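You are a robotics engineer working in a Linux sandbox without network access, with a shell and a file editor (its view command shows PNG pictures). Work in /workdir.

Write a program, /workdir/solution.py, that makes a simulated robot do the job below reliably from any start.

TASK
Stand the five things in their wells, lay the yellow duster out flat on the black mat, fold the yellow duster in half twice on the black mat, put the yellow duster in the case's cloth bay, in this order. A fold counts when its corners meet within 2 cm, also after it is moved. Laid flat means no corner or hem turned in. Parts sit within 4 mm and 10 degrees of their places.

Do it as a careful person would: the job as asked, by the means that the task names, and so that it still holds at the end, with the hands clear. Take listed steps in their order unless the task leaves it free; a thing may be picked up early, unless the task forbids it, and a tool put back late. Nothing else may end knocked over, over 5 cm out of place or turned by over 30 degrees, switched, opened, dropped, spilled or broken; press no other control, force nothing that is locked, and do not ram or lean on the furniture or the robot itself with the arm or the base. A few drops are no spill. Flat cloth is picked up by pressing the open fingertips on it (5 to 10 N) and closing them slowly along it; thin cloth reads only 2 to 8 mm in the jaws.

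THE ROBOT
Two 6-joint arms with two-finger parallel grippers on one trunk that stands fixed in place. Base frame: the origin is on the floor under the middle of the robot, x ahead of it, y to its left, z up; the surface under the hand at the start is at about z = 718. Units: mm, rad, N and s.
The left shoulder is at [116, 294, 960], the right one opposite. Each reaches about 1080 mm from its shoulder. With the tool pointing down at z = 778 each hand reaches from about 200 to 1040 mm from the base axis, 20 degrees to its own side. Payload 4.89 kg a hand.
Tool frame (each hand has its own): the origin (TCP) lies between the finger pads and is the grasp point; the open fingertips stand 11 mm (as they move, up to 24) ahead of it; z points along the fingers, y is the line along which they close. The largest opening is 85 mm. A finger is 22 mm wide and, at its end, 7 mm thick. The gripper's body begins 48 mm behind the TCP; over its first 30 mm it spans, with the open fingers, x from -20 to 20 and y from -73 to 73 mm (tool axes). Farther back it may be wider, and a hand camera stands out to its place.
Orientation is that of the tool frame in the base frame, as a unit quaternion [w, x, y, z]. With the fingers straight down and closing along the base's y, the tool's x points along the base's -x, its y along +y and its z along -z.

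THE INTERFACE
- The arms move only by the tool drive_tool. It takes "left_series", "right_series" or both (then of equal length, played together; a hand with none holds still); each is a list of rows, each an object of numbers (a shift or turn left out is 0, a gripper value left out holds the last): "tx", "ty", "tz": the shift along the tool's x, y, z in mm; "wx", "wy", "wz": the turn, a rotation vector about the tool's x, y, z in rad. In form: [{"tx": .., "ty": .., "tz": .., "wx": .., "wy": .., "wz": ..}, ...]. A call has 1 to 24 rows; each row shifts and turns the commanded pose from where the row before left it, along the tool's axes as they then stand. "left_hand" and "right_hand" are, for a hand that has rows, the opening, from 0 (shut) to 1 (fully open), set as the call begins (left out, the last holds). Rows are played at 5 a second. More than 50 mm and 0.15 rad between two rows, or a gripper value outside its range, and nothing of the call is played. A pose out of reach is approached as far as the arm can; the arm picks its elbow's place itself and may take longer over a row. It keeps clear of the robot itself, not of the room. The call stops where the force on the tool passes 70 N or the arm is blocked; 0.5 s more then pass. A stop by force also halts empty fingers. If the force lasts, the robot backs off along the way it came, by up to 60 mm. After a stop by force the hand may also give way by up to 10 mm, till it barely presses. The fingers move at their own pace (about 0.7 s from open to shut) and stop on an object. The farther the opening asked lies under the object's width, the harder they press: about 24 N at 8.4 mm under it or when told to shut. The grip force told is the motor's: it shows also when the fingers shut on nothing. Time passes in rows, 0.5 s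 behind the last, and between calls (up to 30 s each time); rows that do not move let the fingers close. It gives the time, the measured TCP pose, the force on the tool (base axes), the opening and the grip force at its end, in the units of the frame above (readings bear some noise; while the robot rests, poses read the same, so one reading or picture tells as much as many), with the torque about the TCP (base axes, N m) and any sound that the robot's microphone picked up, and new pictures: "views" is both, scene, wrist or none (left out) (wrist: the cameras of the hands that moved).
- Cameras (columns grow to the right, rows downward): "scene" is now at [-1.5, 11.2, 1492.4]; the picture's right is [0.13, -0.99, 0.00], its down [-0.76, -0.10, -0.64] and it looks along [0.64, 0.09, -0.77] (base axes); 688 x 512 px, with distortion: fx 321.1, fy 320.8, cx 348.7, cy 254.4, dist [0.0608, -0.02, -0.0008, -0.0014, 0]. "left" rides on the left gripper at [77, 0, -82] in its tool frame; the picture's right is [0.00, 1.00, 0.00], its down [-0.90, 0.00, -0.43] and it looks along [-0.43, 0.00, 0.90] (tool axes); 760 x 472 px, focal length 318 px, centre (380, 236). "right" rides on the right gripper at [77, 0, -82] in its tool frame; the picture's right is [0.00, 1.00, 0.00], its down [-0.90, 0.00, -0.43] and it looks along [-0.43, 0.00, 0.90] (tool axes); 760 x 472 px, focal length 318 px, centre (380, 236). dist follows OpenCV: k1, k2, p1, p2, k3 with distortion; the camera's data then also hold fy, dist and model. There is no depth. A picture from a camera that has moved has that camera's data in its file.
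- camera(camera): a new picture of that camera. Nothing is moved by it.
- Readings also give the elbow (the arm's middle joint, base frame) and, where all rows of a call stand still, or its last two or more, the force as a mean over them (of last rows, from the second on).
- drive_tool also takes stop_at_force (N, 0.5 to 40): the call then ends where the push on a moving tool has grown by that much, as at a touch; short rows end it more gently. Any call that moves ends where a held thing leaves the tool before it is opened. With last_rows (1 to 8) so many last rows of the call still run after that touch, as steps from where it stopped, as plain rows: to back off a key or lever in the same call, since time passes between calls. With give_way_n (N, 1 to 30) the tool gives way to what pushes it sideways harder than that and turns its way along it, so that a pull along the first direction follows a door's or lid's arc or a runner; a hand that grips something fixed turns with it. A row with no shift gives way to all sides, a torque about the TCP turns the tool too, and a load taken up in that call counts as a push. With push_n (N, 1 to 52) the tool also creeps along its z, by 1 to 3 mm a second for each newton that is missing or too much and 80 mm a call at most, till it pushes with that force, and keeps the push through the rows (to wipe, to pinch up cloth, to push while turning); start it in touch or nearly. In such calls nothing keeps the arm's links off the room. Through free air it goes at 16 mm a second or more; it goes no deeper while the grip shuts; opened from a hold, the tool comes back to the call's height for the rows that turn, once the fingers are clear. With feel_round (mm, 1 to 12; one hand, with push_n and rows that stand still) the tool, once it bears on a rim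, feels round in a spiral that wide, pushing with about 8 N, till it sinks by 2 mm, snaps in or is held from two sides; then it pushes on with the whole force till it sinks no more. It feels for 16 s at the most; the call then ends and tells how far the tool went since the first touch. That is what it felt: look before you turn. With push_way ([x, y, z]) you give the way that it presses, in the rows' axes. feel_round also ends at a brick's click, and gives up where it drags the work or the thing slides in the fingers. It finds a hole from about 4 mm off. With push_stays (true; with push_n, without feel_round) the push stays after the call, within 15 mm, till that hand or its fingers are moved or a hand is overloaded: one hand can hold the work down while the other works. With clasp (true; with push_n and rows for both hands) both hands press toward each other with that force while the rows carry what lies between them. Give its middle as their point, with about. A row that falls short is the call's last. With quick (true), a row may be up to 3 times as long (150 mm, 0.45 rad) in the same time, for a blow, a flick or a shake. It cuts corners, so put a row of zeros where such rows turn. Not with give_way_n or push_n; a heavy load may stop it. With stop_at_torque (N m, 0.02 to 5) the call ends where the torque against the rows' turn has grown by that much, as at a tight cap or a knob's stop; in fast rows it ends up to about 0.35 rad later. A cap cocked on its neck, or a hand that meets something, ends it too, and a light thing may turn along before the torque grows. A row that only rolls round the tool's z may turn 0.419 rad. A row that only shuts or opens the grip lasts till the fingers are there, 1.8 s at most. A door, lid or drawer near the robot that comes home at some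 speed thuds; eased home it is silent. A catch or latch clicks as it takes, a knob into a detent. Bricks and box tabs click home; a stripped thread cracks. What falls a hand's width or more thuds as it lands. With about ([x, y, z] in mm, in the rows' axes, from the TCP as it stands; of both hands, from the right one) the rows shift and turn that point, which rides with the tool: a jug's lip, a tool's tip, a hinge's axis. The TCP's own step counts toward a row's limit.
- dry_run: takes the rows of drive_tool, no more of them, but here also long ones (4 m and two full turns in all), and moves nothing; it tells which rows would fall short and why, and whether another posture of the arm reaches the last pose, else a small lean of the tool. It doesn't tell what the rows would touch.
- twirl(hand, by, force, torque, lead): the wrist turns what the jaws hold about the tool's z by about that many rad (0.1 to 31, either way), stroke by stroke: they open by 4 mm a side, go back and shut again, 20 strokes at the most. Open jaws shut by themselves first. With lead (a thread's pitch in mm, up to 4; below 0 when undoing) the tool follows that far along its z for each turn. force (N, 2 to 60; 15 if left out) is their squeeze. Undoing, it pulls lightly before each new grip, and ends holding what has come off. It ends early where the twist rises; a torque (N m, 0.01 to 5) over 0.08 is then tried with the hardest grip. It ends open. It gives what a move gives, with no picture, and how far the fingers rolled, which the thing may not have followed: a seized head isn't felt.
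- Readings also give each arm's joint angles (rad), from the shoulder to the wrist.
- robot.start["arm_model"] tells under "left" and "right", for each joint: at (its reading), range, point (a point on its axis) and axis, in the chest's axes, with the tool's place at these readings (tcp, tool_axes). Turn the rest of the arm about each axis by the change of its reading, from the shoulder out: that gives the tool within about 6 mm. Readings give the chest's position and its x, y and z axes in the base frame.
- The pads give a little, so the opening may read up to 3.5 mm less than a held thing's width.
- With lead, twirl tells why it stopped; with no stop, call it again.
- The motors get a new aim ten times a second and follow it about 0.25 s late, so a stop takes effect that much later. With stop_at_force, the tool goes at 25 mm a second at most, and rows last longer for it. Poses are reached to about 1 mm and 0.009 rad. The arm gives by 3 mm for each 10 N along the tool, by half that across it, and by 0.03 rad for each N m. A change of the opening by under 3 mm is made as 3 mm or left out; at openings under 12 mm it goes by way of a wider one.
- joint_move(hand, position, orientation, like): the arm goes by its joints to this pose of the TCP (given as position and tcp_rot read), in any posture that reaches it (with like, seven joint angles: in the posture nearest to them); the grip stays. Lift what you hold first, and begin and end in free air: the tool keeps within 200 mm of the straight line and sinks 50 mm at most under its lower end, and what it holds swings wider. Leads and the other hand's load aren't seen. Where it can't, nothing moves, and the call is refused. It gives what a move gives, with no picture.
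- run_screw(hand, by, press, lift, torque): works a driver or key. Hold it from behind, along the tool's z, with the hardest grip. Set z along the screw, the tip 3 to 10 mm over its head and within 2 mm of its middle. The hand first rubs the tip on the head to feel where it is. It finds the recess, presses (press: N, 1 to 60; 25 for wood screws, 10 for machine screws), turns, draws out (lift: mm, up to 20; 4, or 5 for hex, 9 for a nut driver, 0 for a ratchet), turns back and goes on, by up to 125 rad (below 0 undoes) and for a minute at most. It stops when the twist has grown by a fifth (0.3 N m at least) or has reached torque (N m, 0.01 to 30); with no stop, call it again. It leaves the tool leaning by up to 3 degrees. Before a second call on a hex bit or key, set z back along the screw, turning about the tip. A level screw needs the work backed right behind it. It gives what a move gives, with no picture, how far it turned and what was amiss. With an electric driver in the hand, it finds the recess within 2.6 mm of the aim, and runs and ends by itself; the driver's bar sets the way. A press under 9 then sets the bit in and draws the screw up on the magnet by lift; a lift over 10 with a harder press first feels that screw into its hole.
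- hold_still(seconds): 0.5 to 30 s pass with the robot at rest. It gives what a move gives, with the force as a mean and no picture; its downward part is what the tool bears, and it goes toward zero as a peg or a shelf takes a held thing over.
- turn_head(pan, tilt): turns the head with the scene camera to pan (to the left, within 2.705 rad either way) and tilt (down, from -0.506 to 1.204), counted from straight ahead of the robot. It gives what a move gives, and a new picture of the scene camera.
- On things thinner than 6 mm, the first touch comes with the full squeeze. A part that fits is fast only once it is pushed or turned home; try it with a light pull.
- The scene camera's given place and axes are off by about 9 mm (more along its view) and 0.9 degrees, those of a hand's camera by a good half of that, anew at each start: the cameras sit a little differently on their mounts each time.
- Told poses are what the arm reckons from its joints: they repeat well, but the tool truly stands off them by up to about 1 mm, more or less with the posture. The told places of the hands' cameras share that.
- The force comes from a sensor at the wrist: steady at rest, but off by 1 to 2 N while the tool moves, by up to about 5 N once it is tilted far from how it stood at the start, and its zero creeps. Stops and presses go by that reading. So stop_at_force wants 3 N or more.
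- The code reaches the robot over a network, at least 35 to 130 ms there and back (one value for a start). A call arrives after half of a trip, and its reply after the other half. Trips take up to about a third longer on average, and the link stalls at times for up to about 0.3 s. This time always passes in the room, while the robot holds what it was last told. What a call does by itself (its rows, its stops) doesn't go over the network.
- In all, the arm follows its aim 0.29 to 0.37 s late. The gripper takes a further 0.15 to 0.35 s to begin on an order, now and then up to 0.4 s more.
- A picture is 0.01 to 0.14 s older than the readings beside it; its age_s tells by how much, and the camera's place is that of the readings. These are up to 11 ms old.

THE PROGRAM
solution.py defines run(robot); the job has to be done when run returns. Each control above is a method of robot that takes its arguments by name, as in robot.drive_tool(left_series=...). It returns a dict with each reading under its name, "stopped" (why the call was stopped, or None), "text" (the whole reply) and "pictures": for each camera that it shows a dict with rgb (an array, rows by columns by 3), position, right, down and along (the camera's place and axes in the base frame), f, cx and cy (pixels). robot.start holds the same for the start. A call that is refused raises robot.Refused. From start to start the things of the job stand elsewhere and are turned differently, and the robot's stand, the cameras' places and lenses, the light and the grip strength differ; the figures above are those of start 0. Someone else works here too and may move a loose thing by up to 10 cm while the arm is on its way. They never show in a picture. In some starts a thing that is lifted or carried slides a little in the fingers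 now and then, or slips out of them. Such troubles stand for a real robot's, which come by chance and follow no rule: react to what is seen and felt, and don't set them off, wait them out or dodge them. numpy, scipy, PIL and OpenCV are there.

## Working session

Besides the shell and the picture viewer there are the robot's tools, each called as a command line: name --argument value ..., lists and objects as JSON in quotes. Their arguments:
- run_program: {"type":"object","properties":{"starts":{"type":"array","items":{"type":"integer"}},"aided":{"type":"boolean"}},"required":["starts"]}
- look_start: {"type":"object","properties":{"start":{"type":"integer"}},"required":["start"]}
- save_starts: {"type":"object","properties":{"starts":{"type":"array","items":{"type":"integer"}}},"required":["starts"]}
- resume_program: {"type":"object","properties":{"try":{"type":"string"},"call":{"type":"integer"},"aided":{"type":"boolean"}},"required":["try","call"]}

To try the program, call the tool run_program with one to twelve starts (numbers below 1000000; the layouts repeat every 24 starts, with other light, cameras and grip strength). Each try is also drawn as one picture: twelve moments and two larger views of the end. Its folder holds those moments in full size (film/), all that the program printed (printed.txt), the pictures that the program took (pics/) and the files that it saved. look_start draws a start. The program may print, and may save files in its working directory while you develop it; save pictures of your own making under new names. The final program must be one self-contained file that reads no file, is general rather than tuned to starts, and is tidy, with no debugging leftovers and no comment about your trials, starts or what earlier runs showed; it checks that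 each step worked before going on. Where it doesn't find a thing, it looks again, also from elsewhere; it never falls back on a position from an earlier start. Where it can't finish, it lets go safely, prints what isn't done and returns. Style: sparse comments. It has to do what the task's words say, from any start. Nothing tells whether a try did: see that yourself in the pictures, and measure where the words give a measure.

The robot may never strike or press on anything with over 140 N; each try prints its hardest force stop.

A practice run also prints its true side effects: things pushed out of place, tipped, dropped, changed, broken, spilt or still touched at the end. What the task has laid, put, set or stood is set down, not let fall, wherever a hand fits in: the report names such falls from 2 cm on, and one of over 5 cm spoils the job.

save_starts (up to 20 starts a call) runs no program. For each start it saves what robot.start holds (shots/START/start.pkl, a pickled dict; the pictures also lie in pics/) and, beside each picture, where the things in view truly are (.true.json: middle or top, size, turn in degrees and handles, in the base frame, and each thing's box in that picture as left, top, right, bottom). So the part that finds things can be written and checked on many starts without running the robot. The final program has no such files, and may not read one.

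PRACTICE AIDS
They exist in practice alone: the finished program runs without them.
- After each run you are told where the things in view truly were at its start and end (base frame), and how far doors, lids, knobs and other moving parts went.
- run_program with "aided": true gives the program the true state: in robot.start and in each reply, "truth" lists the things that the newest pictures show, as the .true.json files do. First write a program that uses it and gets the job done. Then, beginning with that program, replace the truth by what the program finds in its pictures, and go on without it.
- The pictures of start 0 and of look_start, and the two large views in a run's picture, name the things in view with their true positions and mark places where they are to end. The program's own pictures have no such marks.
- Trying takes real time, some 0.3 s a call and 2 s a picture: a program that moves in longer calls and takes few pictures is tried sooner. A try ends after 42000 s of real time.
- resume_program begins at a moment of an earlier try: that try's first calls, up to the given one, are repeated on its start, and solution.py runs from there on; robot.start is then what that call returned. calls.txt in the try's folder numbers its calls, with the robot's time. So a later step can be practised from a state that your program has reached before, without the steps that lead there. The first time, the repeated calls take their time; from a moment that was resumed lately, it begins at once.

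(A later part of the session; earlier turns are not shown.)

```bash
cd /workdir && cat src/d_things.py src/e_cloth.py
```

```text
# ---------------------------------------------------------------- the five things

SIZES = {"cleaner": (38, 38, 85), "oil": (29, 29, 68), "tuner": (42, 24, 46), "tin": (52, 52, 40),
         "slide": (24, 24, 60)}
# Round things as convex parts, each a list of (radius, height); the first part is the coloured one.
PROFILES = {"cleaner": [[(19, 1.5), (19, 68.5), (17.5, 70.5)], [(10, 70.5), (10, 85.5)]],
            "oil": [[(14.5, 1.5), (14.5, 53.5), (13, 56)], [(7.5, 56), (7.5, 68.3)]],
            "tin": [[(26, 1.5), (26, 34), (24.3, 39.7)]],
            "slide": [[(12, 0), (12, 60)]]}
TOP_RINGS = {"tin": 23.2, "slide": 9.3}


def ramp(value, low, high):
    return np.clip((value - low) / (high - low), 0, 1)


def tint(name, colours):
    """How much white-balanced colours look like those of a thing, from 0 to 1."""
    logs = np.log(colours + 12)
    a, b = logs[..., 0] - logs[..., 1], logs[..., 1] - logs[..., 2]
    if name == "cleaner":
        return ramp(-b, 0.08, 0.2) * ramp(-a, -0.08, 0.02)
    if name == "oil":
        return ramp(-a, 0.03, 0.18) * ramp(b, 0.08, 0.16)
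    if name == "tuner":
        return ramp(-b, 0.1, 0.22) * ramp(a, 0.06, 0.16)
    if name == "tin":
        return ramp(a + 0.3 * b, 0.42, 0.55) * ramp(b, 0.06, 0.14) * ramp(a - b, -0.3, -0.05)
    return ramp(b, 0.27, 0.42) * ramp(b - a, -0.18, -0.03) * ramp(a, -0.05, 0.05)


def yellowness(colours):
    return (colours[..., :2].min(axis=-1) - colours[..., 2]) / (colours.max(axis=-1) + 10)


class Thing:
    """One of the five things at a pose, with its foot sunk by so much in a well."""

    def __init__(self, name, middle, axes, sunk=0.0):
        self.name, self.middle, self.axes, self.sunk = name, np.asarray(middle, float), axes, sunk
        self.half = np.array(SIZES[name]) / 2
        self.round = name in PROFILES

    def solid(self):
        return self.middle, self.axes, self.half, self.round

    def moved(self, shift, rot=np.eye(3)):
        return Thing(self.name, shift + rot @ self.middle, rot @ self.axes)

    def to_room(self, local):
        return self.middle + np.maximum(local, [-np.inf, -np.inf, self.sunk - self.half[2]]) @ self.axes.T

    def skin(self, parts=None, around=12, levels=4):
        """Points all over its surface."""
        if not self.round:
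            cube = np.array(list(itertools.product(np.linspace(-1, 1, levels + 1), repeat=3)))
            return self.to_room(cube[np.sum(np.abs(cube) == 1, axis=1) >= 2] * self.half)
        ring = np.array([heading(a) for a in np.linspace(0, 2 * np.pi, around, endpoint=False)])
        rings = [ring * r + UP * (z - self.half[2]) for part in PROFILES[self.name][:parts]
                 for r, z in list(np.linspace(part[0], part[1], levels)) + part[2:]]
        return self.to_room(np.vstack(rings))

    def balls(self):
        return np.pad(self.skin(), ((0, 0), (0, 1)), constant_values=3.0)

    def crown(self, eye):
        """Points of the cap, lid, display or bore that are seen from eye."""
        eye = (eye - self.middle) @ self.axes + UP * self.half[2]
        points = np.array([(-1, -1, 0), (-1, 1, 0), (1, -1, 0), (1, 1, 0)]) * self.half
        parts = PROFILES.get(self.name, ())
        if len(parts) > 1:
            points = np.vstack([points * 0.2 + UP * (2 * self.half[2] - down) for down in (3, 11)])
            seen = ~hidden(points, eye, parts[:1])
        else:
            points = points * (0.35 if self.round else np.array([0.25, 0.1, 0])) + UP * 2 * self.half[2]
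            seen = np.full(4, eye[2] > 2 * self.half[2] + 0.25 * length(eye[:2]))
        return self.to_room(points[seen] - UP * self.half[2])

    def twins(self):
        """Poses in which its coloured part fills about the same room."""
        if not self.round:
            return [Thing(self.name, self.middle, self.axes @ turn([0, k * np.pi / 2, 0])) for k in (1, 2, 3)]
        cap = 2 * self.half[2] - PROFILES[self.name][0][-1][1]
        return [Thing(self.name, self.to_room(-UP * cap), self.axes @ turn([np.pi, 0, 0]))]

    def outline(self, eye, spacing=5.0):
        """The edges seen from eye, as points and tangents."""
        eye = (eye - self.middle) @ self.axes + UP * self.half[2]
        edges = []
        if self.round:
            parts = PROFILES[self.name]
            for part in parts:
                edges += [(points[seen], along[seen]) for points, along in lathe_edges(part, eye, spacing)
                          for seen in [~hidden(points, eye, [other for other in parts if other is not part])]]
            if self.name in TOP_RINGS and eye[2] > 2 * self.half[2] + 0.2 * length(eye[:2]):
                edges.append(circle(TOP_RINGS[self.name], 2 * self.half[2], spacing * 0.7))
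        else:
            eye = eye - UP * self.half[2]
            for (i, j, k), sj, sk in itertools.product(((0, 1, 2), (1, 2, 0), (2, 0, 1)), (-1, 1), (-1, 1)):
                if (eye[j] * sj > self.half[j]) != (eye[k] * sk > self.half[k]):
                    points = np.zeros((int(2 * self.half[i] / spacing), 3))
                    points[:, i] = np.linspace(-1, 1, len(points)) * (self.half[i] - 3)
                    points[:, j], points[:, k] = sj * (self.half[j] - 0.4), sk * (self.half[k] - 0.4)
                    edges.append((points + UP * self.half[2], np.tile(np.eye(3)[i], (len(points), 1))))
        points, along = (np.vstack(part) for part in zip(*edges))
        return self.to_room(points - UP * self.half[2]), along @ self.axes.T


def circle(radius, z, spacing):
    angles = np.linspace(0, 2 * np.pi, int(2 * np.pi * radius / spacing), endpoint=False)
    ring = np.column_stack([np.cos(angles), np.sin(angles), 0 * angles])
    return ring * radius + UP * z, ring[:, [1, 0, 2]] * [-1, 1, 0]


def lathe_edges(profile, eye, spacing):
    """The outline of a convex round part: its rims where one side of them is seen, and its two flanks."""
    corners = np.array([(0, profile[0][1])] + profile + [(0, profile[-1][1])], float)
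    normals = np.diff(corners, axis=0)[:, ::-1] * [1, -1]
    for (radius, z), below, above in zip(profile, normals, normals[1:]):
        points, along = circle(radius, z, spacing)
        sight = np.column_stack([points[:, :2] @ eye[:2] / radius - radius, eye[2] - points[:, 2]])
        edge = (sight @ below > 0) != (sight @ above > 0)
        yield points[edge], along[edge]
    (radius, low), (_, high) = profile[:2]
    for side in (-1, 1) if length(eye[:2]) > radius * 1.2 else ():
        count = int((high - low) * length(unit(eye)[:2]) / spacing)
        flank = heading(bearing(eye) + side * np.arccos(radius / length(eye[:2]))) * radius
        yield flank + UP * np.linspace(low + 2, high - 2, count)[:, None], np.tile(UP, (count, 1))


def hidden(points, eye, parts):
    sight = (eye - points) / length(eye - points)[:, None]
    probes = points + sight * np.array([2, 5, 9, 14, 22, 35])[:, None, None]
    covered = np.zeros(len(points), bool)
    for part in parts:
        covered |= np.any((length(probes[..., :2]) < part[0][0]) & (probes[..., 2] > part[0][1])
                          & (probes[..., 2] < part[-1][1]), axis=0)
    return covered


class Evidence:
    """What one picture tells about one of the things."""

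    def __init__(self, view, name, white, bench, others=()):
        self.view = view
        colours = view.smooth * np.float32(white.mean() / white)
        logs = np.log(colours + 25)
        self.tint = tint(name, colours).astype(np.float32)
        self.layers = np.dstack([logs.mean(axis=2), 2 * (logs[..., 0] - logs[..., 1]),
                                 2 * (logs[..., 1] - logs[..., 2])])
        dx, dy = (cv2.Sobel(self.layers, cv2.CV_32F, *order) / 8 for order in ((1, 0), (0, 1)))
        self.tensor = np.dstack([np.sum(a * b, axis=2) for a, b in ((dx, dx), (dx, dy), (dy, dy))])
        self.usable = view.clear.copy()
        for other in others:
            self.usable &= ~view.shadow(other.skin())
        rows, columns = np.indices(view.grey.shape)
        self.telling = self.usable.copy()
        if name in ("tin", "slide"):
            # The floor and the duster have much the same colours as these two.
            over_table = inside(bench.to_local(view.on_level(np.dstack([columns, rows]), bench.origin[2])), TABLE, -8)
            blobs, _ = ndimage.label(over_table & (yellowness(colours) > 0.3))
            large = np.bincount(blobs.ravel()) > 5000 * view.scale(bench.to_room(MAT)) ** 2
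            self.telling &= over_table & ~ndimage.binary_dilation(large[blobs] & (blobs > 0), iterations=3)
        bright = colours.max(axis=2) / white.mean()
        light, dark, plain = ramp(bright, 0.5, 0.8), ramp(-bright, -0.7, -0.45), 1 - self.tint
        digits = ramp(cv2.blur(logs[..., 1] - logs[..., 0], (5, 5)), -0.05, 0.05)
        self.crown = {"cleaner": plain * light, "oil": plain * (0.4 + 0.6 * dark), "slide": dark, "tin": plain,
                      "tuner": 2 * digits - 0.5}[name]

    def lines(self, thing, spacing):
        """Outline points, their pixels and their outward normals in the picture."""
        points, along = thing.outline(self.view.place, spacing)
        pixels = self.view.project(points)
        normals = (self.view.project(points + along) - pixels)[:, ::-1] * [1, -1]
        return points, pixels, normals / np.maximum(length(normals), 1e-9)[:, None]

    def scores(self, thing, shifts=np.zeros((1, 3))):
        """For shifted copies of a thing: how well edges and colour fit, and how much of it is in view."""
        _, pixels, normals = self.lines(thing, 5.0)
        middle = self.view.project(thing.middle)
        slides = self.view.project(thing.middle + shifts)[:, None] - middle
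        hull = cv2.convexHull(np.float32(self.view.project(thing.skin(1, levels=2))))[:, 0]
        hull = np.vstack([hull, (hull + np.roll(hull, 1, axis=0)) / 2])
        centre = (hull.min(axis=0) + hull.max(axis=0)) / 2

        def at(places):
            spots = np.clip((places + slides).round().astype(int), 0, np.array(self.tint.shape[::-1]) - 1)
            return spots[..., 1], spots[..., 0]

        def mean(values, weights):
            return np.sum(values * weights, axis=1) / (weights.sum(axis=1) + 2)

        spots = at(pixels)
        tensor, seen = self.tensor[spots], self.usable[spots]
        across = np.sum(tensor * np.column_stack([normals[:, 0] ** 2, 2 * normals.prod(axis=1), normals[:, 1] ** 2]), 2)
        edges = mean((across / (tensor[..., 0] + tensor[..., 2] + 0.04 ** 2)) ** 2, seen)
        inner = at(np.vstack([centre + (hull - centre) * k for k in (0.75, 0.92)]))
        outer = at(centre + (hull - centre) * 1.3)
        colour = mean(self.tint[inner], self.telling[inner]) - mean(self.tint[outer], self.telling[outer])
        top = at(self.view.project(thing.crown(self.view.place)))
        return 0.6 * edges + 0.35 * colour + 0.2 * mean(self.crown[top] - 0.5, self.usable[top]), seen.mean(axis=1)

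    def edges(self, thing, reach):
        """Outline points, the pixels of the edges found near them, and the normals there."""
        points, pixels, normals = self.lines(thing, 2.5)
        steps = np.arange(-reach - 1, reach + 1.01, 0.25)
        lines = np.clip(pixels[:, None] + steps[:, None] * normals[:, None], -9, 9999).astype(np.float32)
        profile = cv2.remap(self.layers, lines, None, cv2.INTER_CUBIC)
        slope = length(ndimage.gaussian_filter1d(profile, 2.0, axis=1, order=1, mode="nearest")) * 4
        peaks = slope * (slope == ndimage.maximum_filter1d(slope, 5, axis=1)) * (np.abs(steps) < reach)
        best = (np.sqrt(peaks) * (1 - 0.5 * (steps / reach) ** 2)).argmax(axis=1)
        pixels = pixels + steps[best][:, None] * normals
        spots = np.clip(pixels.round().astype(int), 0, np.array(self.tint.shape[::-1]) - 1)
        found = self.usable[spots[:, 1], spots[:, 0]] & (peaks[np.arange(len(best)), best] > 0.025)
        return points[found], pixels[found], normals[found]


def fitness(evidence, thing, shifts=np.zeros((1, 3))):
    scores, shares = np.array([e.scores(thing, shifts) for e in evidence]).transpose(1, 0, 2)
    return np.sum(scores * shares, axis=0) / (shares.sum(axis=0) + 0.1 * len(evidence))


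def snap(evidence, thing, reaches, leeway=(10, 10, 10, 0.3, 0.3, 0.3), axes=np.eye(3)):
    """Draws a thing's outline onto the edges in the pictures. leeway is its likely error along and about axes."""
    def varied(x):
        shift, spin = (x * leeway).reshape(2, 3) @ axes.T
        return Thing(thing.name, thing.middle + shift, turn(spin) @ thing.axes, thing.sunk)

    def errors(x):
        now = varied(x)
        return np.concatenate([np.sum((view.project(now.to_room(local)) - pixels) * normals, axis=1)
                               for view, local, pixels, normals in edges])

    x = np.zeros(6)
    for reach in reaches:
        now = varied(x)
        edges = [(e.view, (points - now.middle) @ now.axes, pixels, normals) for e in evidence
                 for points, pixels, normals in [e.edges(now, max(2, reach * e.view.scale(now.middle)))]]
        for _ in range(4):
            miss = errors(x)
            slopes = np.column_stack([(errors(x + step) - miss) / 1e-3 for step in np.eye(6) * 1e-3])
            weighted = slopes.T / (1 + (miss / max(0.7, reach / 2)) ** 2)
            x = x - np.linalg.solve(weighted @ slopes + np.eye(6), weighted @ miss + x)
    return varied(x)


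def attitudes(name):
    """Ways in which a thing may stand, lean or lie."""
    if name in PROFILES:
        rings = ((0, 1), (0.2, 6), (0.42, 10), (1.15, 20), (1.36, 20), (1.57, 24), (1.8, 20), (np.pi, 1))
        return [turn(heading(a) * tilt) for tilt, count in rings[:6 if name == "slide" else 8]
                for a in np.linspace(0, 2 * np.pi, count, endpoint=False)]
    leans = [np.eye(3)] + [turn(heading(a * np.pi / 4) * tilt) for a in range(8) for tilt in (0.27, 0.52)]
    rests = [np.eye(3), turn([np.pi / 2, 0, 0]), turn([0, np.pi / 2, 0])]
    return [lean @ turn(UP * a) @ rest for lean in leans for rest in rests for a in np.arange(12) * np.pi / 12]


def likely_spots(evidence, name, bench):
    """Places on the bench where the pictures agree on a patch of a thing's colour."""
    xs, ys = np.arange(-560, 580, 4.0), np.arange(-310, 220, 4.0)
    points = np.array([bench.grid(xs, ys, z) for z in (15, 30, 45, 60, 75)])
    total, count = 0, 0
    for e in evidence:
        values = e.view.sample(e.tint * e.telling, points)
        near, wide = (ndimage.uniform_filter(values, (1, n, n)) for n in (SIZES[name][1] // 4 | 1, 31))
        total = total + np.sqrt(np.maximum(near - wide, 0))
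        count = count + e.view.sample(e.usable, points)
    votes = total / (count + 0.5)
    for _ in range(4):
        best = np.unravel_index(votes.argmax(), votes.shape)
        if votes[best] < 0.1:
            return
        yield points[best]
        votes[length((points - points[best])[..., :2]) < 45] = 0


def find_thing(evidence, name, bench, clearance, hunch=None):
    """The pose that explains the pictures best, and its score. clearance gives heights over what is underneath."""
    def judged(guess):
        fitted = snap(evidence, guess, (4, 3, 2, 1))
        hover = abs(clearance(fitted.skin(around=24, levels=12), -2).min())
        return fitness(evidence, fitted)[0] - 0.15 * ramp(hover, 3, 25) + 0.02 * fitted.axes[2, 2], fitted

    def rested(spot, attitude):
        thing = Thing(name, spot, bench.axes @ attitude)
        shifts = offsets - UP * clearance(thing.skin() + offsets[:, None], -3).min(axis=1)[:, None]
        scores = fitness(evidence, thing, shifts)
        return scores.max(), thing.moved(shifts[scores.argmax()])

    def improved(so_far, guesses, count):
        leaders = sorted(guesses, key=lambda pair: -pair[0])[:count]
        return max([so_far] + [judged(thing) for _, thing in leaders], key=lambda pair: pair[0])

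    ticks = np.arange(-21, 21.1, 3)
    offsets = bench.grid(ticks, ticks).reshape(-1, 3) - bench.origin
    best = judged(hunch) if hunch and evidence else (-1.0, None)
    for spot in likely_spots(evidence, name, bench) if evidence else ():
        tries = [rested(spot, attitude) for attitude in attitudes(name)]
        best = improved(improved(best, tries[:1], 1), tries, 7)
        for _ in range(3):
            best = improved(best, [best] + [(0, twin) for twin in best[1].twins()], 4)
        if best[0] > 0.6:
            return best
    if name in PROFILES and evidence:
        tiles = bench.grid(np.arange(-400, 300, 45), np.arange(-255, 140, 45), 35).reshape(-1, 3)
        best = improved(best, [rested(spot, np.eye(3)) for spot in tiles], 4)
    return best


# ---------------------------------------------------------------- the duster's outline

SIDE = 315.0
# A pinch leaves a crease, which would curl a corner if it were any nearer to it.
MARGIN = 30


def fit_line(points):
    """Middle, direction from first to last, and largest miss of a line through points."""
    middle = points.mean(axis=0)
    along = np.linalg.svd(points - middle, full_matrices=False)[2][0]
    along = along * np.sign(along @ (points[-1] - points[0]))
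    return middle, along, length(np.cross(points - middle, along)).max()


def crossing(a, u, b, v):
    return a + u * np.cross(b - a, v)[2] / max(np.cross(u, v)[2], 0.05)


def cloth_depth(view, points, white, least):
    """How far points of a millimetre grid lie inside the duster's shape in a picture; NaN where it shows nothing."""
    colours = view.sample(view.smooth, points) * (white.mean() / white)
    blobs, _ = ndimage.label(ndimage.binary_opening(yellowness(colours) > least, np.ones((3, 3))))
    core = (np.bincount(blobs.ravel()) > 6000)[blobs] & (blobs > 0)
    strength = colours[..., :2].min(axis=-1) - colours[..., 2]
    mask = core & (strength > ndimage.maximum_filter(strength, 9) / 2)
    mask = ndimage.binary_fill_holes(mask | ndimage.binary_erosion(core, iterations=3))
    depth = np.where(mask, ndimage.distance_transform_edt(mask) - 0.5, 0.5 - ndimage.distance_transform_edt(~mask))
    return np.where(ndimage.binary_erosion(view.sample(view.clear, points) > 0.5, iterations=7), depth, np.nan)


Hold = collections.namedtuple("Hold", "index along clean after_corner before_corner")


class Spread:
    """The duster as it lies: its outline in the bench frame, anticlockwise with a point each millimetre.

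    Pictures from several sides agree on the outline only where it lies low; raised tells how far they differ.
    relief is a map of how fast the shading changes, which it does at every fold.
    """

    def __init__(self, views, bench, white, level=3.0):
        self.low = np.array([-200, TABLE[2] + 6])
        points = bench.grid(np.arange(self.low[0], TABLE[1] - 6), np.arange(self.low[1], 330), level)
        least = np.where(inside(bench.to_local(points), BOARD, 10), 0.28, 0.15)
        for view in views:
            settle_on_mat(view, bench)
        depths = np.reshape([cloth_depth(view, points, white, least) for view in views], (-1, *least.shape))
        mask = np.nansum(depths.clip(-30, 10), axis=0) > 0
        if mask.sum() < 6000:
            raise Trouble("the duster is not to be seen")
        shades = [ndimage.gaussian_gradient_magnitude(np.log(view.sample(view.smooth[..., 1], points) + 10), 2.0)
                  for view in views]
        self.relief = 100 * np.sum(shades, axis=0, where=depths > 8) / np.sum(depths > 8, axis=0).clip(1)
        contour = max(cv2.findContours(np.uint8(mask), cv2.RETR_EXTERNAL, cv2.CHAIN_APPROX_NONE)[0], key=len)
        ring = ndimage.gaussian_filter1d(contour[::-1, 0].astype(float), 1.0, axis=0, mode="wrap")
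        way = np.cumsum(length(ring - np.roll(ring, 1, axis=0)))
        ring = np.column_stack([np.interp(np.arange(way[-1]), way, c, period=way[-1]) for c in ring.T])
        on_ring = depths[:, ring[:, 1].round().astype(int), ring[:, 0].round().astype(int)]
        seen = (np.isfinite(on_ring).sum(axis=0) > 1) & inside(ring + self.low, TABLE, -9)
        self.raised = np.where(seen, np.fmax.reduce(on_ring) - np.fmin.reduce(on_ring), 10)
        self.ring = np.pad(ring + self.low, ((0, 0), (0, 1)))
        filled = np.argwhere(cv2.fillPoly(np.zeros(mask.shape, np.uint8), [contour], 1))
        self.share = len(filled) / SIDE ** 2
        self.middle = np.append(filled.mean(axis=0)[::-1] + self.low, 0)

    def stretch(self, first, count, way=1):
        return self.ring[(first + way * np.arange(count)) % len(self.ring)]

    def corners(self):
        """Outline points that stand out, each with how much it looks like one of the cloth's own corners."""
        ahead, behind = (np.roll(self.ring, k, axis=0) - self.ring for k in (-12, 12))
        bend = np.arctan2(np.cross(-behind, ahead)[:, 2], np.sum(-behind * ahead, axis=1))
        found = {}
        for i in np.flatnonzero((bend > 0.6) & (bend == ndimage.maximum_filter1d(bend, 25, mode="wrap"))):
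            (a, u, miss_a), (b, v, miss_b) = (fit_line(self.stretch(i + 5 * way, 22, way)) for way in (1, -1))
            tip = crossing(a, u, b, v)
            found[i] = (ramp(abs(u @ v), 0.5, 0.22) * ramp(length(self.ring - tip).min(), 5, 2.5)
                        * ramp(max(miss_a, miss_b), 2.0, 0.9) * ramp(np.roll(self.raised, 20 - i)[:41].mean(), 7, 3))
        return found

    def features(self, i):
        middle, along, miss = fit_line(self.stretch(i - 12, 25))
        patch = Frame(middle, bearing(along)).grid(np.arange(-14, 15, 2), np.arange(10, 41, 2))[..., :2] - self.low
        return along, miss, np.roll(self.raised, 10 - i)[:21].mean(), ndimage.map_coordinates(
            self.relief, patch.T[::-1], order=0).mean()

    def holds(self):
        """Places to pinch the outline; clean tells how much each looks like a single layer at a hem."""
        size, corners = len(self.ring), self.corners()
        own = np.array(list(corners.values())) > 0.5
        for i in range(0, size, 4):
            offsets = wrap(np.array(list(corners)) - i, size)
            if np.all(np.abs(offsets) >= MARGIN):
                along, miss, raised, relief = self.features(i)
                clean = ramp(miss, 3.5, 1.2) * ramp(raised, 6, 1.5) * ramp(relief, 2.2, 0.45)
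                yield Hold(i, along, clean, *(np.any(np.abs(offsets[own] - side * MARGIN) < 4) for side in (-1, 1)))

    def choices(self):
        """Pairs of holds on one hem, and single holds paired with themselves, each with its promise."""
        for first, last in itertools.product(list(self.holds()), repeat=2):
            count = (last.index - first.index) % len(self.ring)
            worth = 50 * first.after_corner + 50 * last.before_corner
            if count == 0:
                yield (30 + worth / 2) * first.clean + length(self.ring[first.index] - self.middle) / 20, first, last
            elif 96 <= count <= SIDE - 2 * MARGIN + 8 and first.clean * last.clean > 0.1:
                points = self.stretch(first.index, count)
                chord = unit(points[-1] - points[0])
                bow = length(np.cross(points - points[0], chord)).max() / count
                raised = np.mean(np.roll(self.raised, -first.index)[:count] > 4)
                straight = ramp(min(chord @ first.along, chord @ last.along), 0.85, 0.97) * ramp(bow, 0.12, 0.03)
                yield (count + worth) * first.clean * last.clean * straight * (1 - raised / 2), first, last

    def square(self):
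        """Corners of the four straight sides that fit the outline best, and how far the outline strays from them."""
        box = np.pad(cv2.boxPoints(cv2.minAreaRect(np.float32(self.ring[:, :2]))), ((0, 0), (0, 1))).astype(float)
        ends = np.sort([length(self.ring - corner).argmin() for corner in box])
        counts = (np.roll(ends, -1) - ends) % len(self.ring)
        if counts.min() < 60:
            return box, np.inf
        lines = [fit_line(self.stretch(i + 8, count - 16)) for i, count in zip(ends, counts)]
        corners = np.array([crossing(*lines[k][:2], lines[k - 1][0], -lines[k - 1][1]) for k in range(4)])
        return corners, max([miss for _, _, miss in lines] + [length(self.ring - corner).min() for corner in corners])

    def folds(self):
        """How many times the duster is neatly halved: 0 if it lies flat, None if it is in disorder."""
        corners, stray = self.square()
        sides = np.sort(length(corners - np.roll(corners, 1, axis=0)))
        if stray < 9 and self.share > 0.965:
            return 0
        if stray < 11 and np.abs(sides - [160, 160, 318, 318]).max() < 10:
            return 1
        if stray < 11 and np.abs(sides - 161).max() < 10:
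            return 2
        return None
```

```bash
cd /workdir && cat src/f_job.py src/g_pack.py
```

```text
# ---------------------------------------------------------------- moving and looking

OVERVIEWS = [((-70, -160, 30), 400, np.pi / 2), ((-20, -180, 30), 340, np.pi / 2 + 0.65, 0.15),
             ((-160, -170, 30), 340, np.pi / 2 - 0.7, 0.15)]


class Worker(Body):
    """The robot at the bench: finds it, looks about and moves clear of what stands there."""

    def __init__(self, robot):
        super().__init__(robot)
        self.mount = {hand: np.zeros(6) for hand in HANDS}
        self.bench = self.case = self.white = self.hand = self.idle = None
        self.things = {}

    def look(self, camera):
        picture = self.robot.camera(camera=camera)["pictures"][camera]
        if camera == "scene":
            return View(picture)
        return View(picture, self.mount[camera], self.pose(camera), self.width(camera))

    def obstacles(self, things=None):
        solids = [block(self.bench, box) for box in [TABLE, BOARD] + KEEP_OUT]
        solids += [block(self.case or self.bench, box) for box in [CASE] + WALLS]
        return Obstacles(solids + [thing.solid() for thing in (self.things.values() if things is None else things)])

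    def clearance(self, points, grow=0.0):
        """How high points are over the table, the board or the case."""
        on_bench, on_case = self.bench.to_local(points), self.case.to_local(points)
        level = np.where(inside(on_bench, TABLE), 0.0, -200.0)
        level[inside(on_bench, BOARD, grow)] = BOARD_TOP
        for box in [CASE] + WALLS:
            level[inside(on_case, box, grow)] = box[5]
        return on_bench[..., 2] - level

    def balls(self, hand, p, rot, q, local):
        return np.vstack([placed(local, p, rot), arm_balls(self.chain[hand], q)])

    def ways(self, hand, start, goal):
        """Ways between two poses on which no joint passes its end, the low and straight ones first."""
        chain = self.chain[hand]
        for bend, rise, straight in itertools.product((0, 80, 170), (None, 0, 40, 90, 160, 240), (True, False)):
            level = max(start[0][2], goal[0][2]) + (rise or 0)
            ends = [start, goal] if rise is None else [(at_height(p, level), rot) for p, rot in (start, goal)]
            first, last = (chain.solve(*end, margin=-0.05) for end in ends)
            if first is None or last is None:
                continue
            count = int(max(np.abs(last - first).max() / 0.12, (length(ends[1][0] - ends[0][0]) + bend) / 35)) + 2
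            way = []
            for share in np.linspace(0, 1, count)[1:-1]:
                p, rot = chain.forward(first + (last - first) * share)[:2]
                p = ends[0][0] + (ends[1][0] - ends[0][0]) * share if straight else p
                way.append((p + unit(at_height(chain.base - p, 0)) * bend * np.sin(np.pi * share), rot))
            yield [ends[0], *way, ends[1], goal]

    def travel(self, hand, p, rot, grip=None, load=None, **options):
        """Goes to a pose through free air. load gives balls for what the hand carries."""
        chain, other = self.chain[hand], HANDS[hand == "left"]
        local = np.vstack([hand_balls(self.width(hand)), hand_balls(self.width(hand) if grip is None else grip)]
                          + ([] if load is None else [load]))
        obstacles = self.obstacles()
        idle = self.balls(other, *self.pose(other), self.joints(other), hand_balls(self.width(other)))

        def gap(pose):
            q = chain.solve(*pose, margin=-0.05)
            if q is None:
                return -np.inf
            balls = self.balls(hand, *pose, q, local)
            return min(obstacles.gap(balls), gap_between(balls, idle) - 20)

        if gap(self.pose(hand)) == -np.inf:
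            self.move(hand, self.pose(hand)[0] + unit(chain.base + UP * 100 - self.pose(hand)[0]) * 40)
        start = self.pose(hand)
        ends, gaps = np.array([start[0], p]), np.array([max(gap(start), -40), max(gap((p, rot)), 0)])
        for margin in (20, 6):
            for way in self.ways(hand, start, (p, rot)):
                if all(gap(pose) > min(margin, *(gaps - 2 + length(ends - pose[0]) * np.where(gaps < 0, 0.7, 0.1)))
                       for pose in way):
                    way = [b for a, b in zip([start] + way, way)
                           if length(a[0] - b[0]) > 0.05 or not np.allclose(a[1], b[1], atol=1e-3)] or way[-1:]
                    return self.follow({hand: way}, grip=None if grip is None else {hand: grip}, **options)
        raise Trouble(f"there is no free way for the {hand} hand")

    def vantage(self, hand, target, distance, yaw, lean=0.0):
        """A pose within reach, as near as may be to the one asked, from which the hand's camera sees the target."""
        chain, obstacles = self.chain[hand], self.obstacles()
        outward = unit(at_height(target - chain.base, 0))
        for farther, tip in itertools.product((0, 50, 110), np.arange(0, 0.9, 0.08)):
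            rot = turn(np.cross(outward, UP) * tip) @ facing(yaw, lean)
            p = target - rot @ (LENS + unit([-0.36, 0, 0.93]) * (distance + farther))
            q = chain.solve(p, rot, margin=0.25)
            if q is not None and obstacles.gap(self.balls(hand, p, rot, q, hand_balls(85))) > 25:
                return p, rot
        return None

    def look_from(self, hand, target, distance, yaw, lean=0.0):
        """Pictures of a place on the bench: one, or none where the hand can't get there."""
        pose = self.vantage(hand, self.bench.to_room(target), distance, self.bench.yaw + yaw, lean)
        with contextlib.suppress(Trouble):
            if pose and not self.travel(hand, *pose, grip=85):
                self.jaws({hand: 85})
                return [self.look(hand)]
        return []

    def rest(self, hand):
        """A pose that keeps a hand out of the way."""
        def room(pose):
            return min(obstacles.gap(self.balls(hand, *pose, chain.solve(*pose), hand_balls(85))), 20)

        chain, obstacles = self.chain[hand], self.obstacles()
        return max(((np.array([x, np.sign(chain.base[1]) * y, 1080]), facing(0.0))
                    for x, y in ((480, 560), (380, 300), (360, 200), (380, 100))), key=room)

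    def park(self, hand):
        self.travel(hand, *self.rest(hand))

    def find_bench(self):
        view = View(self.robot.start["pictures"]["scene"])
        guess = Frame([750, 0, 721], 0.0)
        for pan in (0.0, -0.5, 0.5, None):
            score, self.bench = match_sketch(view, guess, (130, -20), (465, 245), 0, 600,
                                             np.radians(np.arange(0, 360, 4)), 12)
            if score > 0.52:
                self.bench = match_sketch(view, self.bench, (130, -20), (465, 245), 0, 20,
                                          np.radians(np.arange(-4, 4.1)), 4)[1]
                return
            if pan is not None:
                self.reading = self.robot.turn_head(pan=pan, tilt=0.87)
                view = self.look("scene")
        raise Trouble("the case and the mat are not to be seen")

    def survey(self):
        """Finds the bench exactly, and with it how the working hand's camera sits. Returns the pictures taken."""
        self.find_bench()
        wells = self.bench.to_room([-180, 0, 0])
        self.hand, self.idle = sorted(HANDS, key=lambda h: length(wells - self.chain[h].base))
        self.park(self.idle)
        sightings = []
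        for place in [OVERVIEWS[0], (MAT, 430, np.pi / 2), OVERVIEWS[1], ((-185, -5, 43), 200, 2.4), OVERVIEWS[2]]:
            middle, half = (MAT, (235, 235)) if place[0] is MAT else ((-110, 0, FOAM_TOP), (175, 140))
            for view in self.look_from(self.hand, *place):
                score, seeming = match_sketch(view, self.bench, middle[:2], half, middle[2], 40 if sightings else 80,
                                              np.radians(np.arange(-4, 4.1)), 2.5)
                if score > 0.4:
                    self.bench = self.bench if sightings else seeming
                    sightings.append((view, seeming, middle))
        if len(sightings) < 3:
            raise Trouble("the case is not to be seen from close by")
        self.mount[self.hand], self.bench = calibrate(sightings, self.bench)
        self.case = self.bench
        views = [view for view, _, _ in sightings]
        table = self.bench.grid(np.arange(-250, 100, 10), np.arange(190, 260, 10))
        self.white = np.median(np.vstack([v.sample(v.smooth, table)[v.sample(v.clear, table) > 0.5] for v in views]), 0)
        return views


# ---------------------------------------------------------------- standing the things in their wells

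WELL_VIEWS = [((-170, 0, 60), 270, 2.9), ((-170, 0, 60), 270, 1.7)]
# How far above a thing's foot the fingers end.
GRIP_LEVEL = {"tin": 21.5, "cleaner": 42, "oil": 31, "slide": 33, "tuner": 24}


def grips_from_above(name):
    """Ways to hold a thing to stand it up: the tool's pose in the thing's frame, the width held, and a cost."""
    size = SIZES[name]
    leans = np.radians([0, -12, 12, -24, 24, -36, 36, -47, -57, -66, -78, -90])
    for lean, inset, side in itertools.product(leans, (17, 11, 6), range(1 if name in PROFILES else 2)):
        rot, width = facing(side * np.pi / 2, lean), size[1 - side]
        height = GRIP_LEVEL[name] + inset * np.cos(lean) + 9 * abs(np.sin(lean)) - size[2] / 2
        if lean or inset == 17:
            yield (UP * height - rot[:, 2] * (tip_reach(width) - inset), rot), width, lean ** 2 + (17 - inset) / 15


def grips_from_beside(name):
    size = SIZES[name]
    leans, sides = np.radians([0, -15, 15, -30, 30]), range(0, 4, 4 if name in PROFILES else 1)
    for lean, way, height, side in itertools.product(leans, (-1, 1), (-5, -15, 8), sides):
        rot, width = facing(side * np.pi / 2, way * np.pi / 2 + lean), size[1 - side % 2]
        yield (UP * height - rot[:, 2] * (tip_reach(width) - 8), rot), width, lean ** 2 + abs(height + 5) / 15


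class Packer(Worker):

    def seat(self, name, case=None):
        case = case or self.case
        middle = case.to_room([*WELLS[name][:2], WELL_FLOOR + SIZES[name][2] / 2])
        return Thing(name, middle, case.axes, FOAM_TOP - WELL_FLOOR)

    def seated(self, name):
        return name in self.things and self.things[name].sunk > 0

    def evidence(self, views, name, thing=None):
        others = [other for other in self.things.values() if other.name != name]
        return [Evidence(view, name, self.white, self.bench,
                         [other for other in others
                          if not thing or length(other.middle - view.place) < length(thing.middle - view.place)])
                for view in views]

    def find_case(self, views):
        """Looks for the case, which is loose, where it was and then, if its rim fits badly, farther off."""
        def likeness(fit):
            case, share = fit
            return share + 0.3 * (fit is fits[0]) + sum(
                max(fitness(self.evidence(views, name), self.seat(name, case))[0],
                    fit_case(case, sights, [name], (3,), with_rim=False)[1]) for name in WELLS)

        sights = [(view, view.clear) for view in views]
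        fits = [fit_case(self.case, sights, [], (9, 4, 2))]
        if fits[0][1] < 0.7:
            guesses = [match_sketch(view, self.case, RIM[:2], (195, 120), FOAM_TOP, 130,
                                    np.radians(np.arange(-36, 37, 3)), 4)[1] for view in views[:2]]
            fits += [fit_case(guess, sights, [], (9, 4, 2)) for guess in guesses]
            fits = [max(fits, key=likeness)]
        if fits[0][1] > 0.35:
            self.case = fits[0][0]

    def find_things(self, views=None):
        """Finds all five, with a closer look at those that are unclear or don't stand upright."""
        places = WELL_VIEWS if all(map(self.seated, SIZES)) else OVERVIEWS + WELL_VIEWS[:1]
        views = views or [view for place in places for view in self.look_from(self.hand, *place)]
        self.find_case(views)
        scores, self.things = {}, {name: self.seat(name) for name in SIZES if self.seated(name)}
        for name in SIZES:
            scores[name], self.things[name] = self.find(views, name)
            if scores[name] < 0.38:
                del self.things[name]
        for name in SIZES:
            thing = self.things.get(name)
            if not (thing and (thing.sunk or scores[name] > 0.57 and thing.axes[2, 2] > 0.85)):
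                self.search(name)

    def search(self, name):
        """Looks closely where a thing seems to be, and then all over the bench."""
        hunch, best = self.things.pop(name, None), 0.42
        spots = [(-280, -190, 30), (120, -190, 30), (-80, -40, 30), (-330, 30, 0), (-150, 170, 0), (100, 150, 0), MAT]
        for count, spot in enumerate([self.bench.to_local(hunch.middle)] + spots if hunch else spots):
            views = [view for yaw in (-0.9, 0.9) for view in self.look_from(self.hand, spot, 260, np.pi / 2 + yaw, 0.15)]
            score, thing = self.find(views, name, hunch) if views else (0, None)
            if score > best:
                best, self.things[name] = score, thing
            if best > (0.48 if hunch and count == 0 else 0.55):
                return

    def find(self, views, name, hunch=None):
        """Looks for a thing in its well first, then anywhere. Gives how well it fits, and the thing."""
        seat = self.seat(name)
        evidence = self.evidence(views, name, seat)
        score = fitness(evidence, snap(evidence, seat, (3, 2, 1), (0.8, 0.8, 0.1, 0.003, 0.003, 0.003)))[0]
        if score > 0.47:
            return score, seat
        free = find_thing(self.evidence(views, name), name, self.bench, self.clearance, hunch)
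        return free if free[0] > score and length(free[1].middle - seat.middle) > 8 else (max(score, free[0]), seat)

    def access(self, thing, grip, openings, obstacles, picking):
        """The best turn about a thing's own axis to reach it with a grip: (cost, tool pose, opening), or None."""
        chain, options = self.chain[self.hand], []
        axes = thing.axes
        if thing.round:
            axes = tool_axes(axes[:, 2], np.cross(UP, axes[:, 2]) if abs(axes[2, 2]) < 0.99 else self.bench.axes[:, 1])
        for angle in np.linspace(0, 2 * np.pi, 36 if thing.round else 2, endpoint=False):
            p, rot = compose((thing.middle, axes @ turn(UP * angle)), grip)
            back = unit(UP - rot[:, 2]) * 65 if picking else UP * 40
            joints = [chain.solve(p + back * k, rot, margin=0.03) for k in (0, 0.5, 1)]
            if any(q is None for q in joints) or np.abs(joints[0] - joints[2]).max() > 1:
                continue
            q = joints[0]
            strain = (2 * ramp(-q[2], -0.6, 0) ** 2 + 0.05 * abs(q[5]) + 0.5 * ramp(abs(q[5]), 2.85, 3.05)
                      + ramp(abs(np.cos(q[4])), 0.5, 1) + (1 + rot[2, 2]))
            for narrower, opening in enumerate(openings):
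                local = hand_balls(opening)
                balls = np.vstack([self.balls(self.hand, p + back * k, rot, q, local)
                                   for k, q in zip((0, 0.5, 1), joints)] + [placed(hand_balls(openings[-1] - 8), p, rot)])
                balls[:, 3] += np.minimum(balls[:, 3] - 3.7, 20) * 0.3
                gap = obstacles.gap(balls)
                if gap > 0.5:
                    options.append((strain + 3 / (gap + 1.5) + 0.15 * narrower, (p, rot), opening))
                if gap > 12:
                    break
        return min(options, key=lambda option: option[0], default=None)

    def plan(self, name, goal):
        """The best way to bring a thing to a goal: (cost, pick pose, opening, place pose, width), or None."""
        thing, plans = self.things[name], []
        obstacles = self.obstacles([other for other in self.things.values() if other is not thing])
        for start in [thing] + (thing.twins() if name == "slide" and thing.axes[2, 2] < 0.5 else []):
            for grip, width, cost in grips_from_above(name) if goal.axes[2, 2] > 0.5 else grips_from_beside(name):
                if plans and cost > min(plan[0] for plan in plans):
                    continue
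                place = self.access(goal, grip, [width + 10], obstacles, False)
                pick = place and self.access(start, grip, [width + 26, width + 16, width + 8], obstacles, True)
                if pick:
                    plans.append((cost + place[0] + pick[0], pick[1], pick[2], place[1], width))
        return min(plans, key=lambda plan: plan[0], default=None)

    def as_expected(self, view, near):
        """Whether the things about a place, as far as a picture shows them well, are still where they were."""
        for name, thing in self.things.items():
            evidence = self.evidence([view], name, thing)
            if not thing.sunk and length(thing.middle - near) < 200 and evidence[0].scores(thing)[1] > 0.7:
                if fitness(evidence, snap(evidence, thing, (3, 2, 1), (1, 1, 1, 0.03, 0.03, 0.03))) < 0.25:
                    return False
        return True

    def pick(self, name, pose, opening, width):
        """Takes a thing up. Returns it as it lies in the tool's frame."""
        hand, thing = self.hand, self.things[name]
        p, rot = pose
        back = unit(UP - rot[:, 2])
        self.travel(hand, p + back * 65, rot, grip=opening)
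        view = self.look(hand)
        if not self.as_expected(view, thing.middle):
            raise Trouble("something has been moved")
        seen = snap(self.evidence([view], name, thing), thing, (3, 2, 1), (0.5, 0.5, 0.05, 0.002, 0.002, 0.02))
        p, rot = compose((seen.middle, seen.axes), compose(inverse((thing.middle, thing.axes)), pose))
        if self.move(hand, p, rot, stop_at_force=8):
            self.move(hand, p + back * 65, rot)
            raise Trouble(f"the fingers met something at the {name}")
        self.jaws({hand: width + 3}, rows=2)
        self.jaws({hand: width - 12}, rows=3)
        if abs(self.width(hand) - width + 1) > 4:
            self.jaws({hand: opening}, rows=3)
            self.move(hand, p + back * 65, rot)
            raise Trouble(f"the {name} was missed")
        del self.things[name]
        held = seen.moved(*inverse(self.pose(hand)))
        self.move(hand, p + UP * 19, rot, step=10)
        overhang = -190 - self.bench.to_local(seen.middle)[1]
        if overhang > 15 and self.width(hand) > width - 5:
            with contextlib.suppress(Trouble):
                self.travel(hand, p + UP * 27 + self.bench.axes[:, 1] * overhang, rot, load=held.balls() + [0, 0, 0, 4])
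        return held

    def in_hand(self, held, width):
        """Looks how a thing now lies in the fingers."""
        if self.width(self.hand) < width - 5:
            raise Trouble(f"the {held.name} slipped from the fingers")
        view = self.look(self.hand)
        evidence = [Evidence(view, held.name, self.white, self.bench)]
        p, rot = view.tool
        ticks = np.arange(-12, 12.1, 1.5)
        shifts = np.array([(x, 0, z) for x in ticks for z in ticks])
        squared = tool_axes(held.axes[:, 2] * [1, 0, 1], np.array([0, 1.0, 0]))
        if not held.round:
            squared = max((squared @ turn(UP * k * np.pi / 2) for k in range(4)), key=lambda a: np.sum(a * held.axes))
        held = Thing(held.name, held.middle * [1, 0, 1], squared)
        tries = []
        for angle in np.radians([0, -4, 4, -8, 8, -13, 13, -19, 19, -26, 26]):
            thing = held.moved(p, rot @ turn([0, angle, 0]))
            scores = fitness(evidence, thing, shifts @ rot.T)
            tries.append((scores.max(), thing.moved(rot @ shifts[scores.argmax()], np.eye(3))))
        guesses = [held.moved(p, rot)] + [thing for _, thing in sorted(tries, key=lambda pair: -pair[0])[:3]]
        fits = [snap(evidence, guess, (3, 2, 1, 0.7), (0.5, 0.1, 0.5, 0.002, 0.01, 0.002), rot) for guess in guesses]
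        scores = [fitness(evidence, thing)[0] + 0.05 * (thing is fits[0]) for thing in fits]
        return fits[int(np.argmax(scores))].moved(*inverse(view.tool)), view

    def put(self, held, width, pose, goal):
        """Carries a thing to its goal and sets it down there, or else on a free spot."""
        hand, name = self.hand, held.name
        for attempt in range(8):
            try:
                if attempt == 5:
                    goal, pose = self.refuge(held, width)
                self.travel(hand, pose[0] + UP * (goal.sunk + 24), pose[1], load=held.balls(), step=35)
            except Trouble:
                continue
            self.jaws({hand: width - 12})
            held, view = self.in_hand(held, width)
            goal = self.well_in(view, held) if goal.sunk else goal
            before, pose = pose, self.aligned(held, pose[1], goal)
            if length(pose[0] - before[0]) < 6 and self.lower(pose, goal.sunk):
                break
        else:
            self.move(hand, at_height(self.pose(hand)[0], self.bench.origin[2] + 30), stop_at_force=6)
            goal = held.moved(*self.pose(hand))
        self.jaws({hand: width + 9}, rows=4)
        self.things[name] = goal
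        p, rot = self.pose(hand)
        self.move(hand, p + unit(UP * 1.5 - rot[:, 2]) * 60, step=25)

    def well_in(self, view, held):
        """The seat for a held thing, as the picture from above its well shows it."""
        usable = view.clear.copy()
        for thing in [*self.things.values(), held.moved(*view.tool)]:
            usable &= ~ndimage.binary_dilation(view.shadow(thing.skin(around=24)), iterations=2)
        empty = [name for name in WELLS if not self.seated(name)]
        case, share = fit_case(self.case, [(view, usable)], empty, (7, 3.5, 2))
        if share > 0.4:
            self.case = fit_case(case, [(view, usable)], [held.name], (2.5, 1.5), with_rim=False)[0]
        else:
            self.find_case([view])
        return self.seat(held.name)

    def lower(self, pose, depth):
        """Lowers what is held to a pose, feeling for the hole if it meets the rim. Returns whether it got there."""
        hand, (p, rot) = self.hand, pose
        self.move(hand, p + UP * (depth + 5), rot, step=10)
        self.move(hand, p - UP * 3, rot, step=2.5, stop_at_force=7)
        if depth and self.pose(hand)[0][2] > p[2] + 4:
            self.drive(**{hand + "_series": [{"tx": 0.0}]}, push_n=8, feel_round=4, push_way=(-rot[2]).tolist())
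        if self.pose(hand)[0][2] < p[2] + (4 if depth else 8):
            return True
        self.move(hand, self.pose(hand)[0] + UP * 25, step=10)
        return False

    @staticmethod
    def aligned(held, rot, goal):
        """The tool pose, with axes near rot, that brings a held thing to the goal."""
        axes = rot @ held.axes
        if held.round:
            axes = tool_axes(goal.axes[:, 2], axes[:, 1])
        else:
            axes = goal.axes @ turn(UP * np.pi * (axes[:, 0] @ goal.axes[:, 0] < 0))
        return compose((goal.middle, axes), inverse((held.middle, held.axes)))

    def free_spots(self, thing, lying):
        """Poses on the board, clear of the rest, that stand a thing up or lay it with its top toward the arm."""
        others = np.array([other.middle for other in self.things.values() if other.name != thing.name] + [0 * UP])
        places = self.bench.to_room([(x, -185, BOARD_TOP) for x in range(-130, 81, 35)])
        places = places[~inside(self.case.to_local(places), CASE, 45)]
        for place in sorted(places, key=lambda p: -length(others - p).min())[:4]:
            axes = self.bench.axes
            if lying and abs(thing.axes[2, 2]) < 0.7:
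                axes = turn(UP * (bearing(self.chain[self.hand].base - place) - bearing(thing.axes[:, 2]))) @ thing.axes
                axes = tool_axes(at_height(axes[:, 2], 0), axes[:, 1])
            if length(others - place).min() > 70:
                yield Thing(thing.name, place - UP * Thing(thing.name, 0 * UP, axes).skin(around=36)[:, 2].min(), axes)

    def refuge(self, held, width):
        """A free spot for a held thing, and the tool's pose there."""
        grip, now = inverse((held.middle, held.axes)), held.moved(*self.pose(self.hand))
        for goal in itertools.chain(self.free_spots(now, False), self.free_spots(now, True)):
            place = self.access(goal, grip, [width + 10], self.obstacles(), False)
            if place:
                return goal, place[1]
        raise Trouble(f"there is no place to set the {held.name} down")

    def open_wells(self, filled):
        """The wells that a hand can get at while these are filled."""
        obstacles = self.obstacles(map(self.seat, filled))
        return {name for name in WELLS if name not in filled and any(
            self.access(self.seat(name), grip, [width + 10], obstacles, False)
            for grip, width, _ in grips_from_above(name))}

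    def goals(self, shifted):
        """What may be done next: a thing into its well, unless it bars another, or else onto a free spot."""
        done = list(filter(self.seated, WELLS))
        waiting = [name for name in GRIP_LEVEL if name in self.things and name not in done]
        reachable = self.open_wells(done)
        yield from (self.seat(name) for name in waiting if self.open_wells(done + [name]) == reachable - {name})
        for times, lying, name in itertools.product(range(3), (False, True), waiting):
            if shifted[name] == times:
                yield from self.free_spots(self.things[name], lying)
        yield from map(self.seat, waiting)

    def pack_next(self, shifted):
        for goal in self.goals(shifted):
            plan = self.plan(goal.name, goal)
            if plan:
                _, pick, opening, place, width = plan
                self.put(self.pick(goal.name, pick, opening, width), width, place, goal)
                shifted[goal.name] += not goal.sunk
                return self.seated(goal.name)
        raise Trouble("what is left can't be reached")

    def pack(self, views):
        shifted = collections.Counter()
        for _ in range(12):
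            self.find_things(views)
            views = None
            if all(map(self.seated, SIZES)):
                return
            try:
                while self.pack_next(shifted) and not all(map(self.seated, SIZES)):
                    pass
            except Trouble as trouble:
                print(f"Looking again: {trouble}.")
        raise Trouble("not in its well: " + ", ".join(name for name in SIZES if not self.seated(name)))
```

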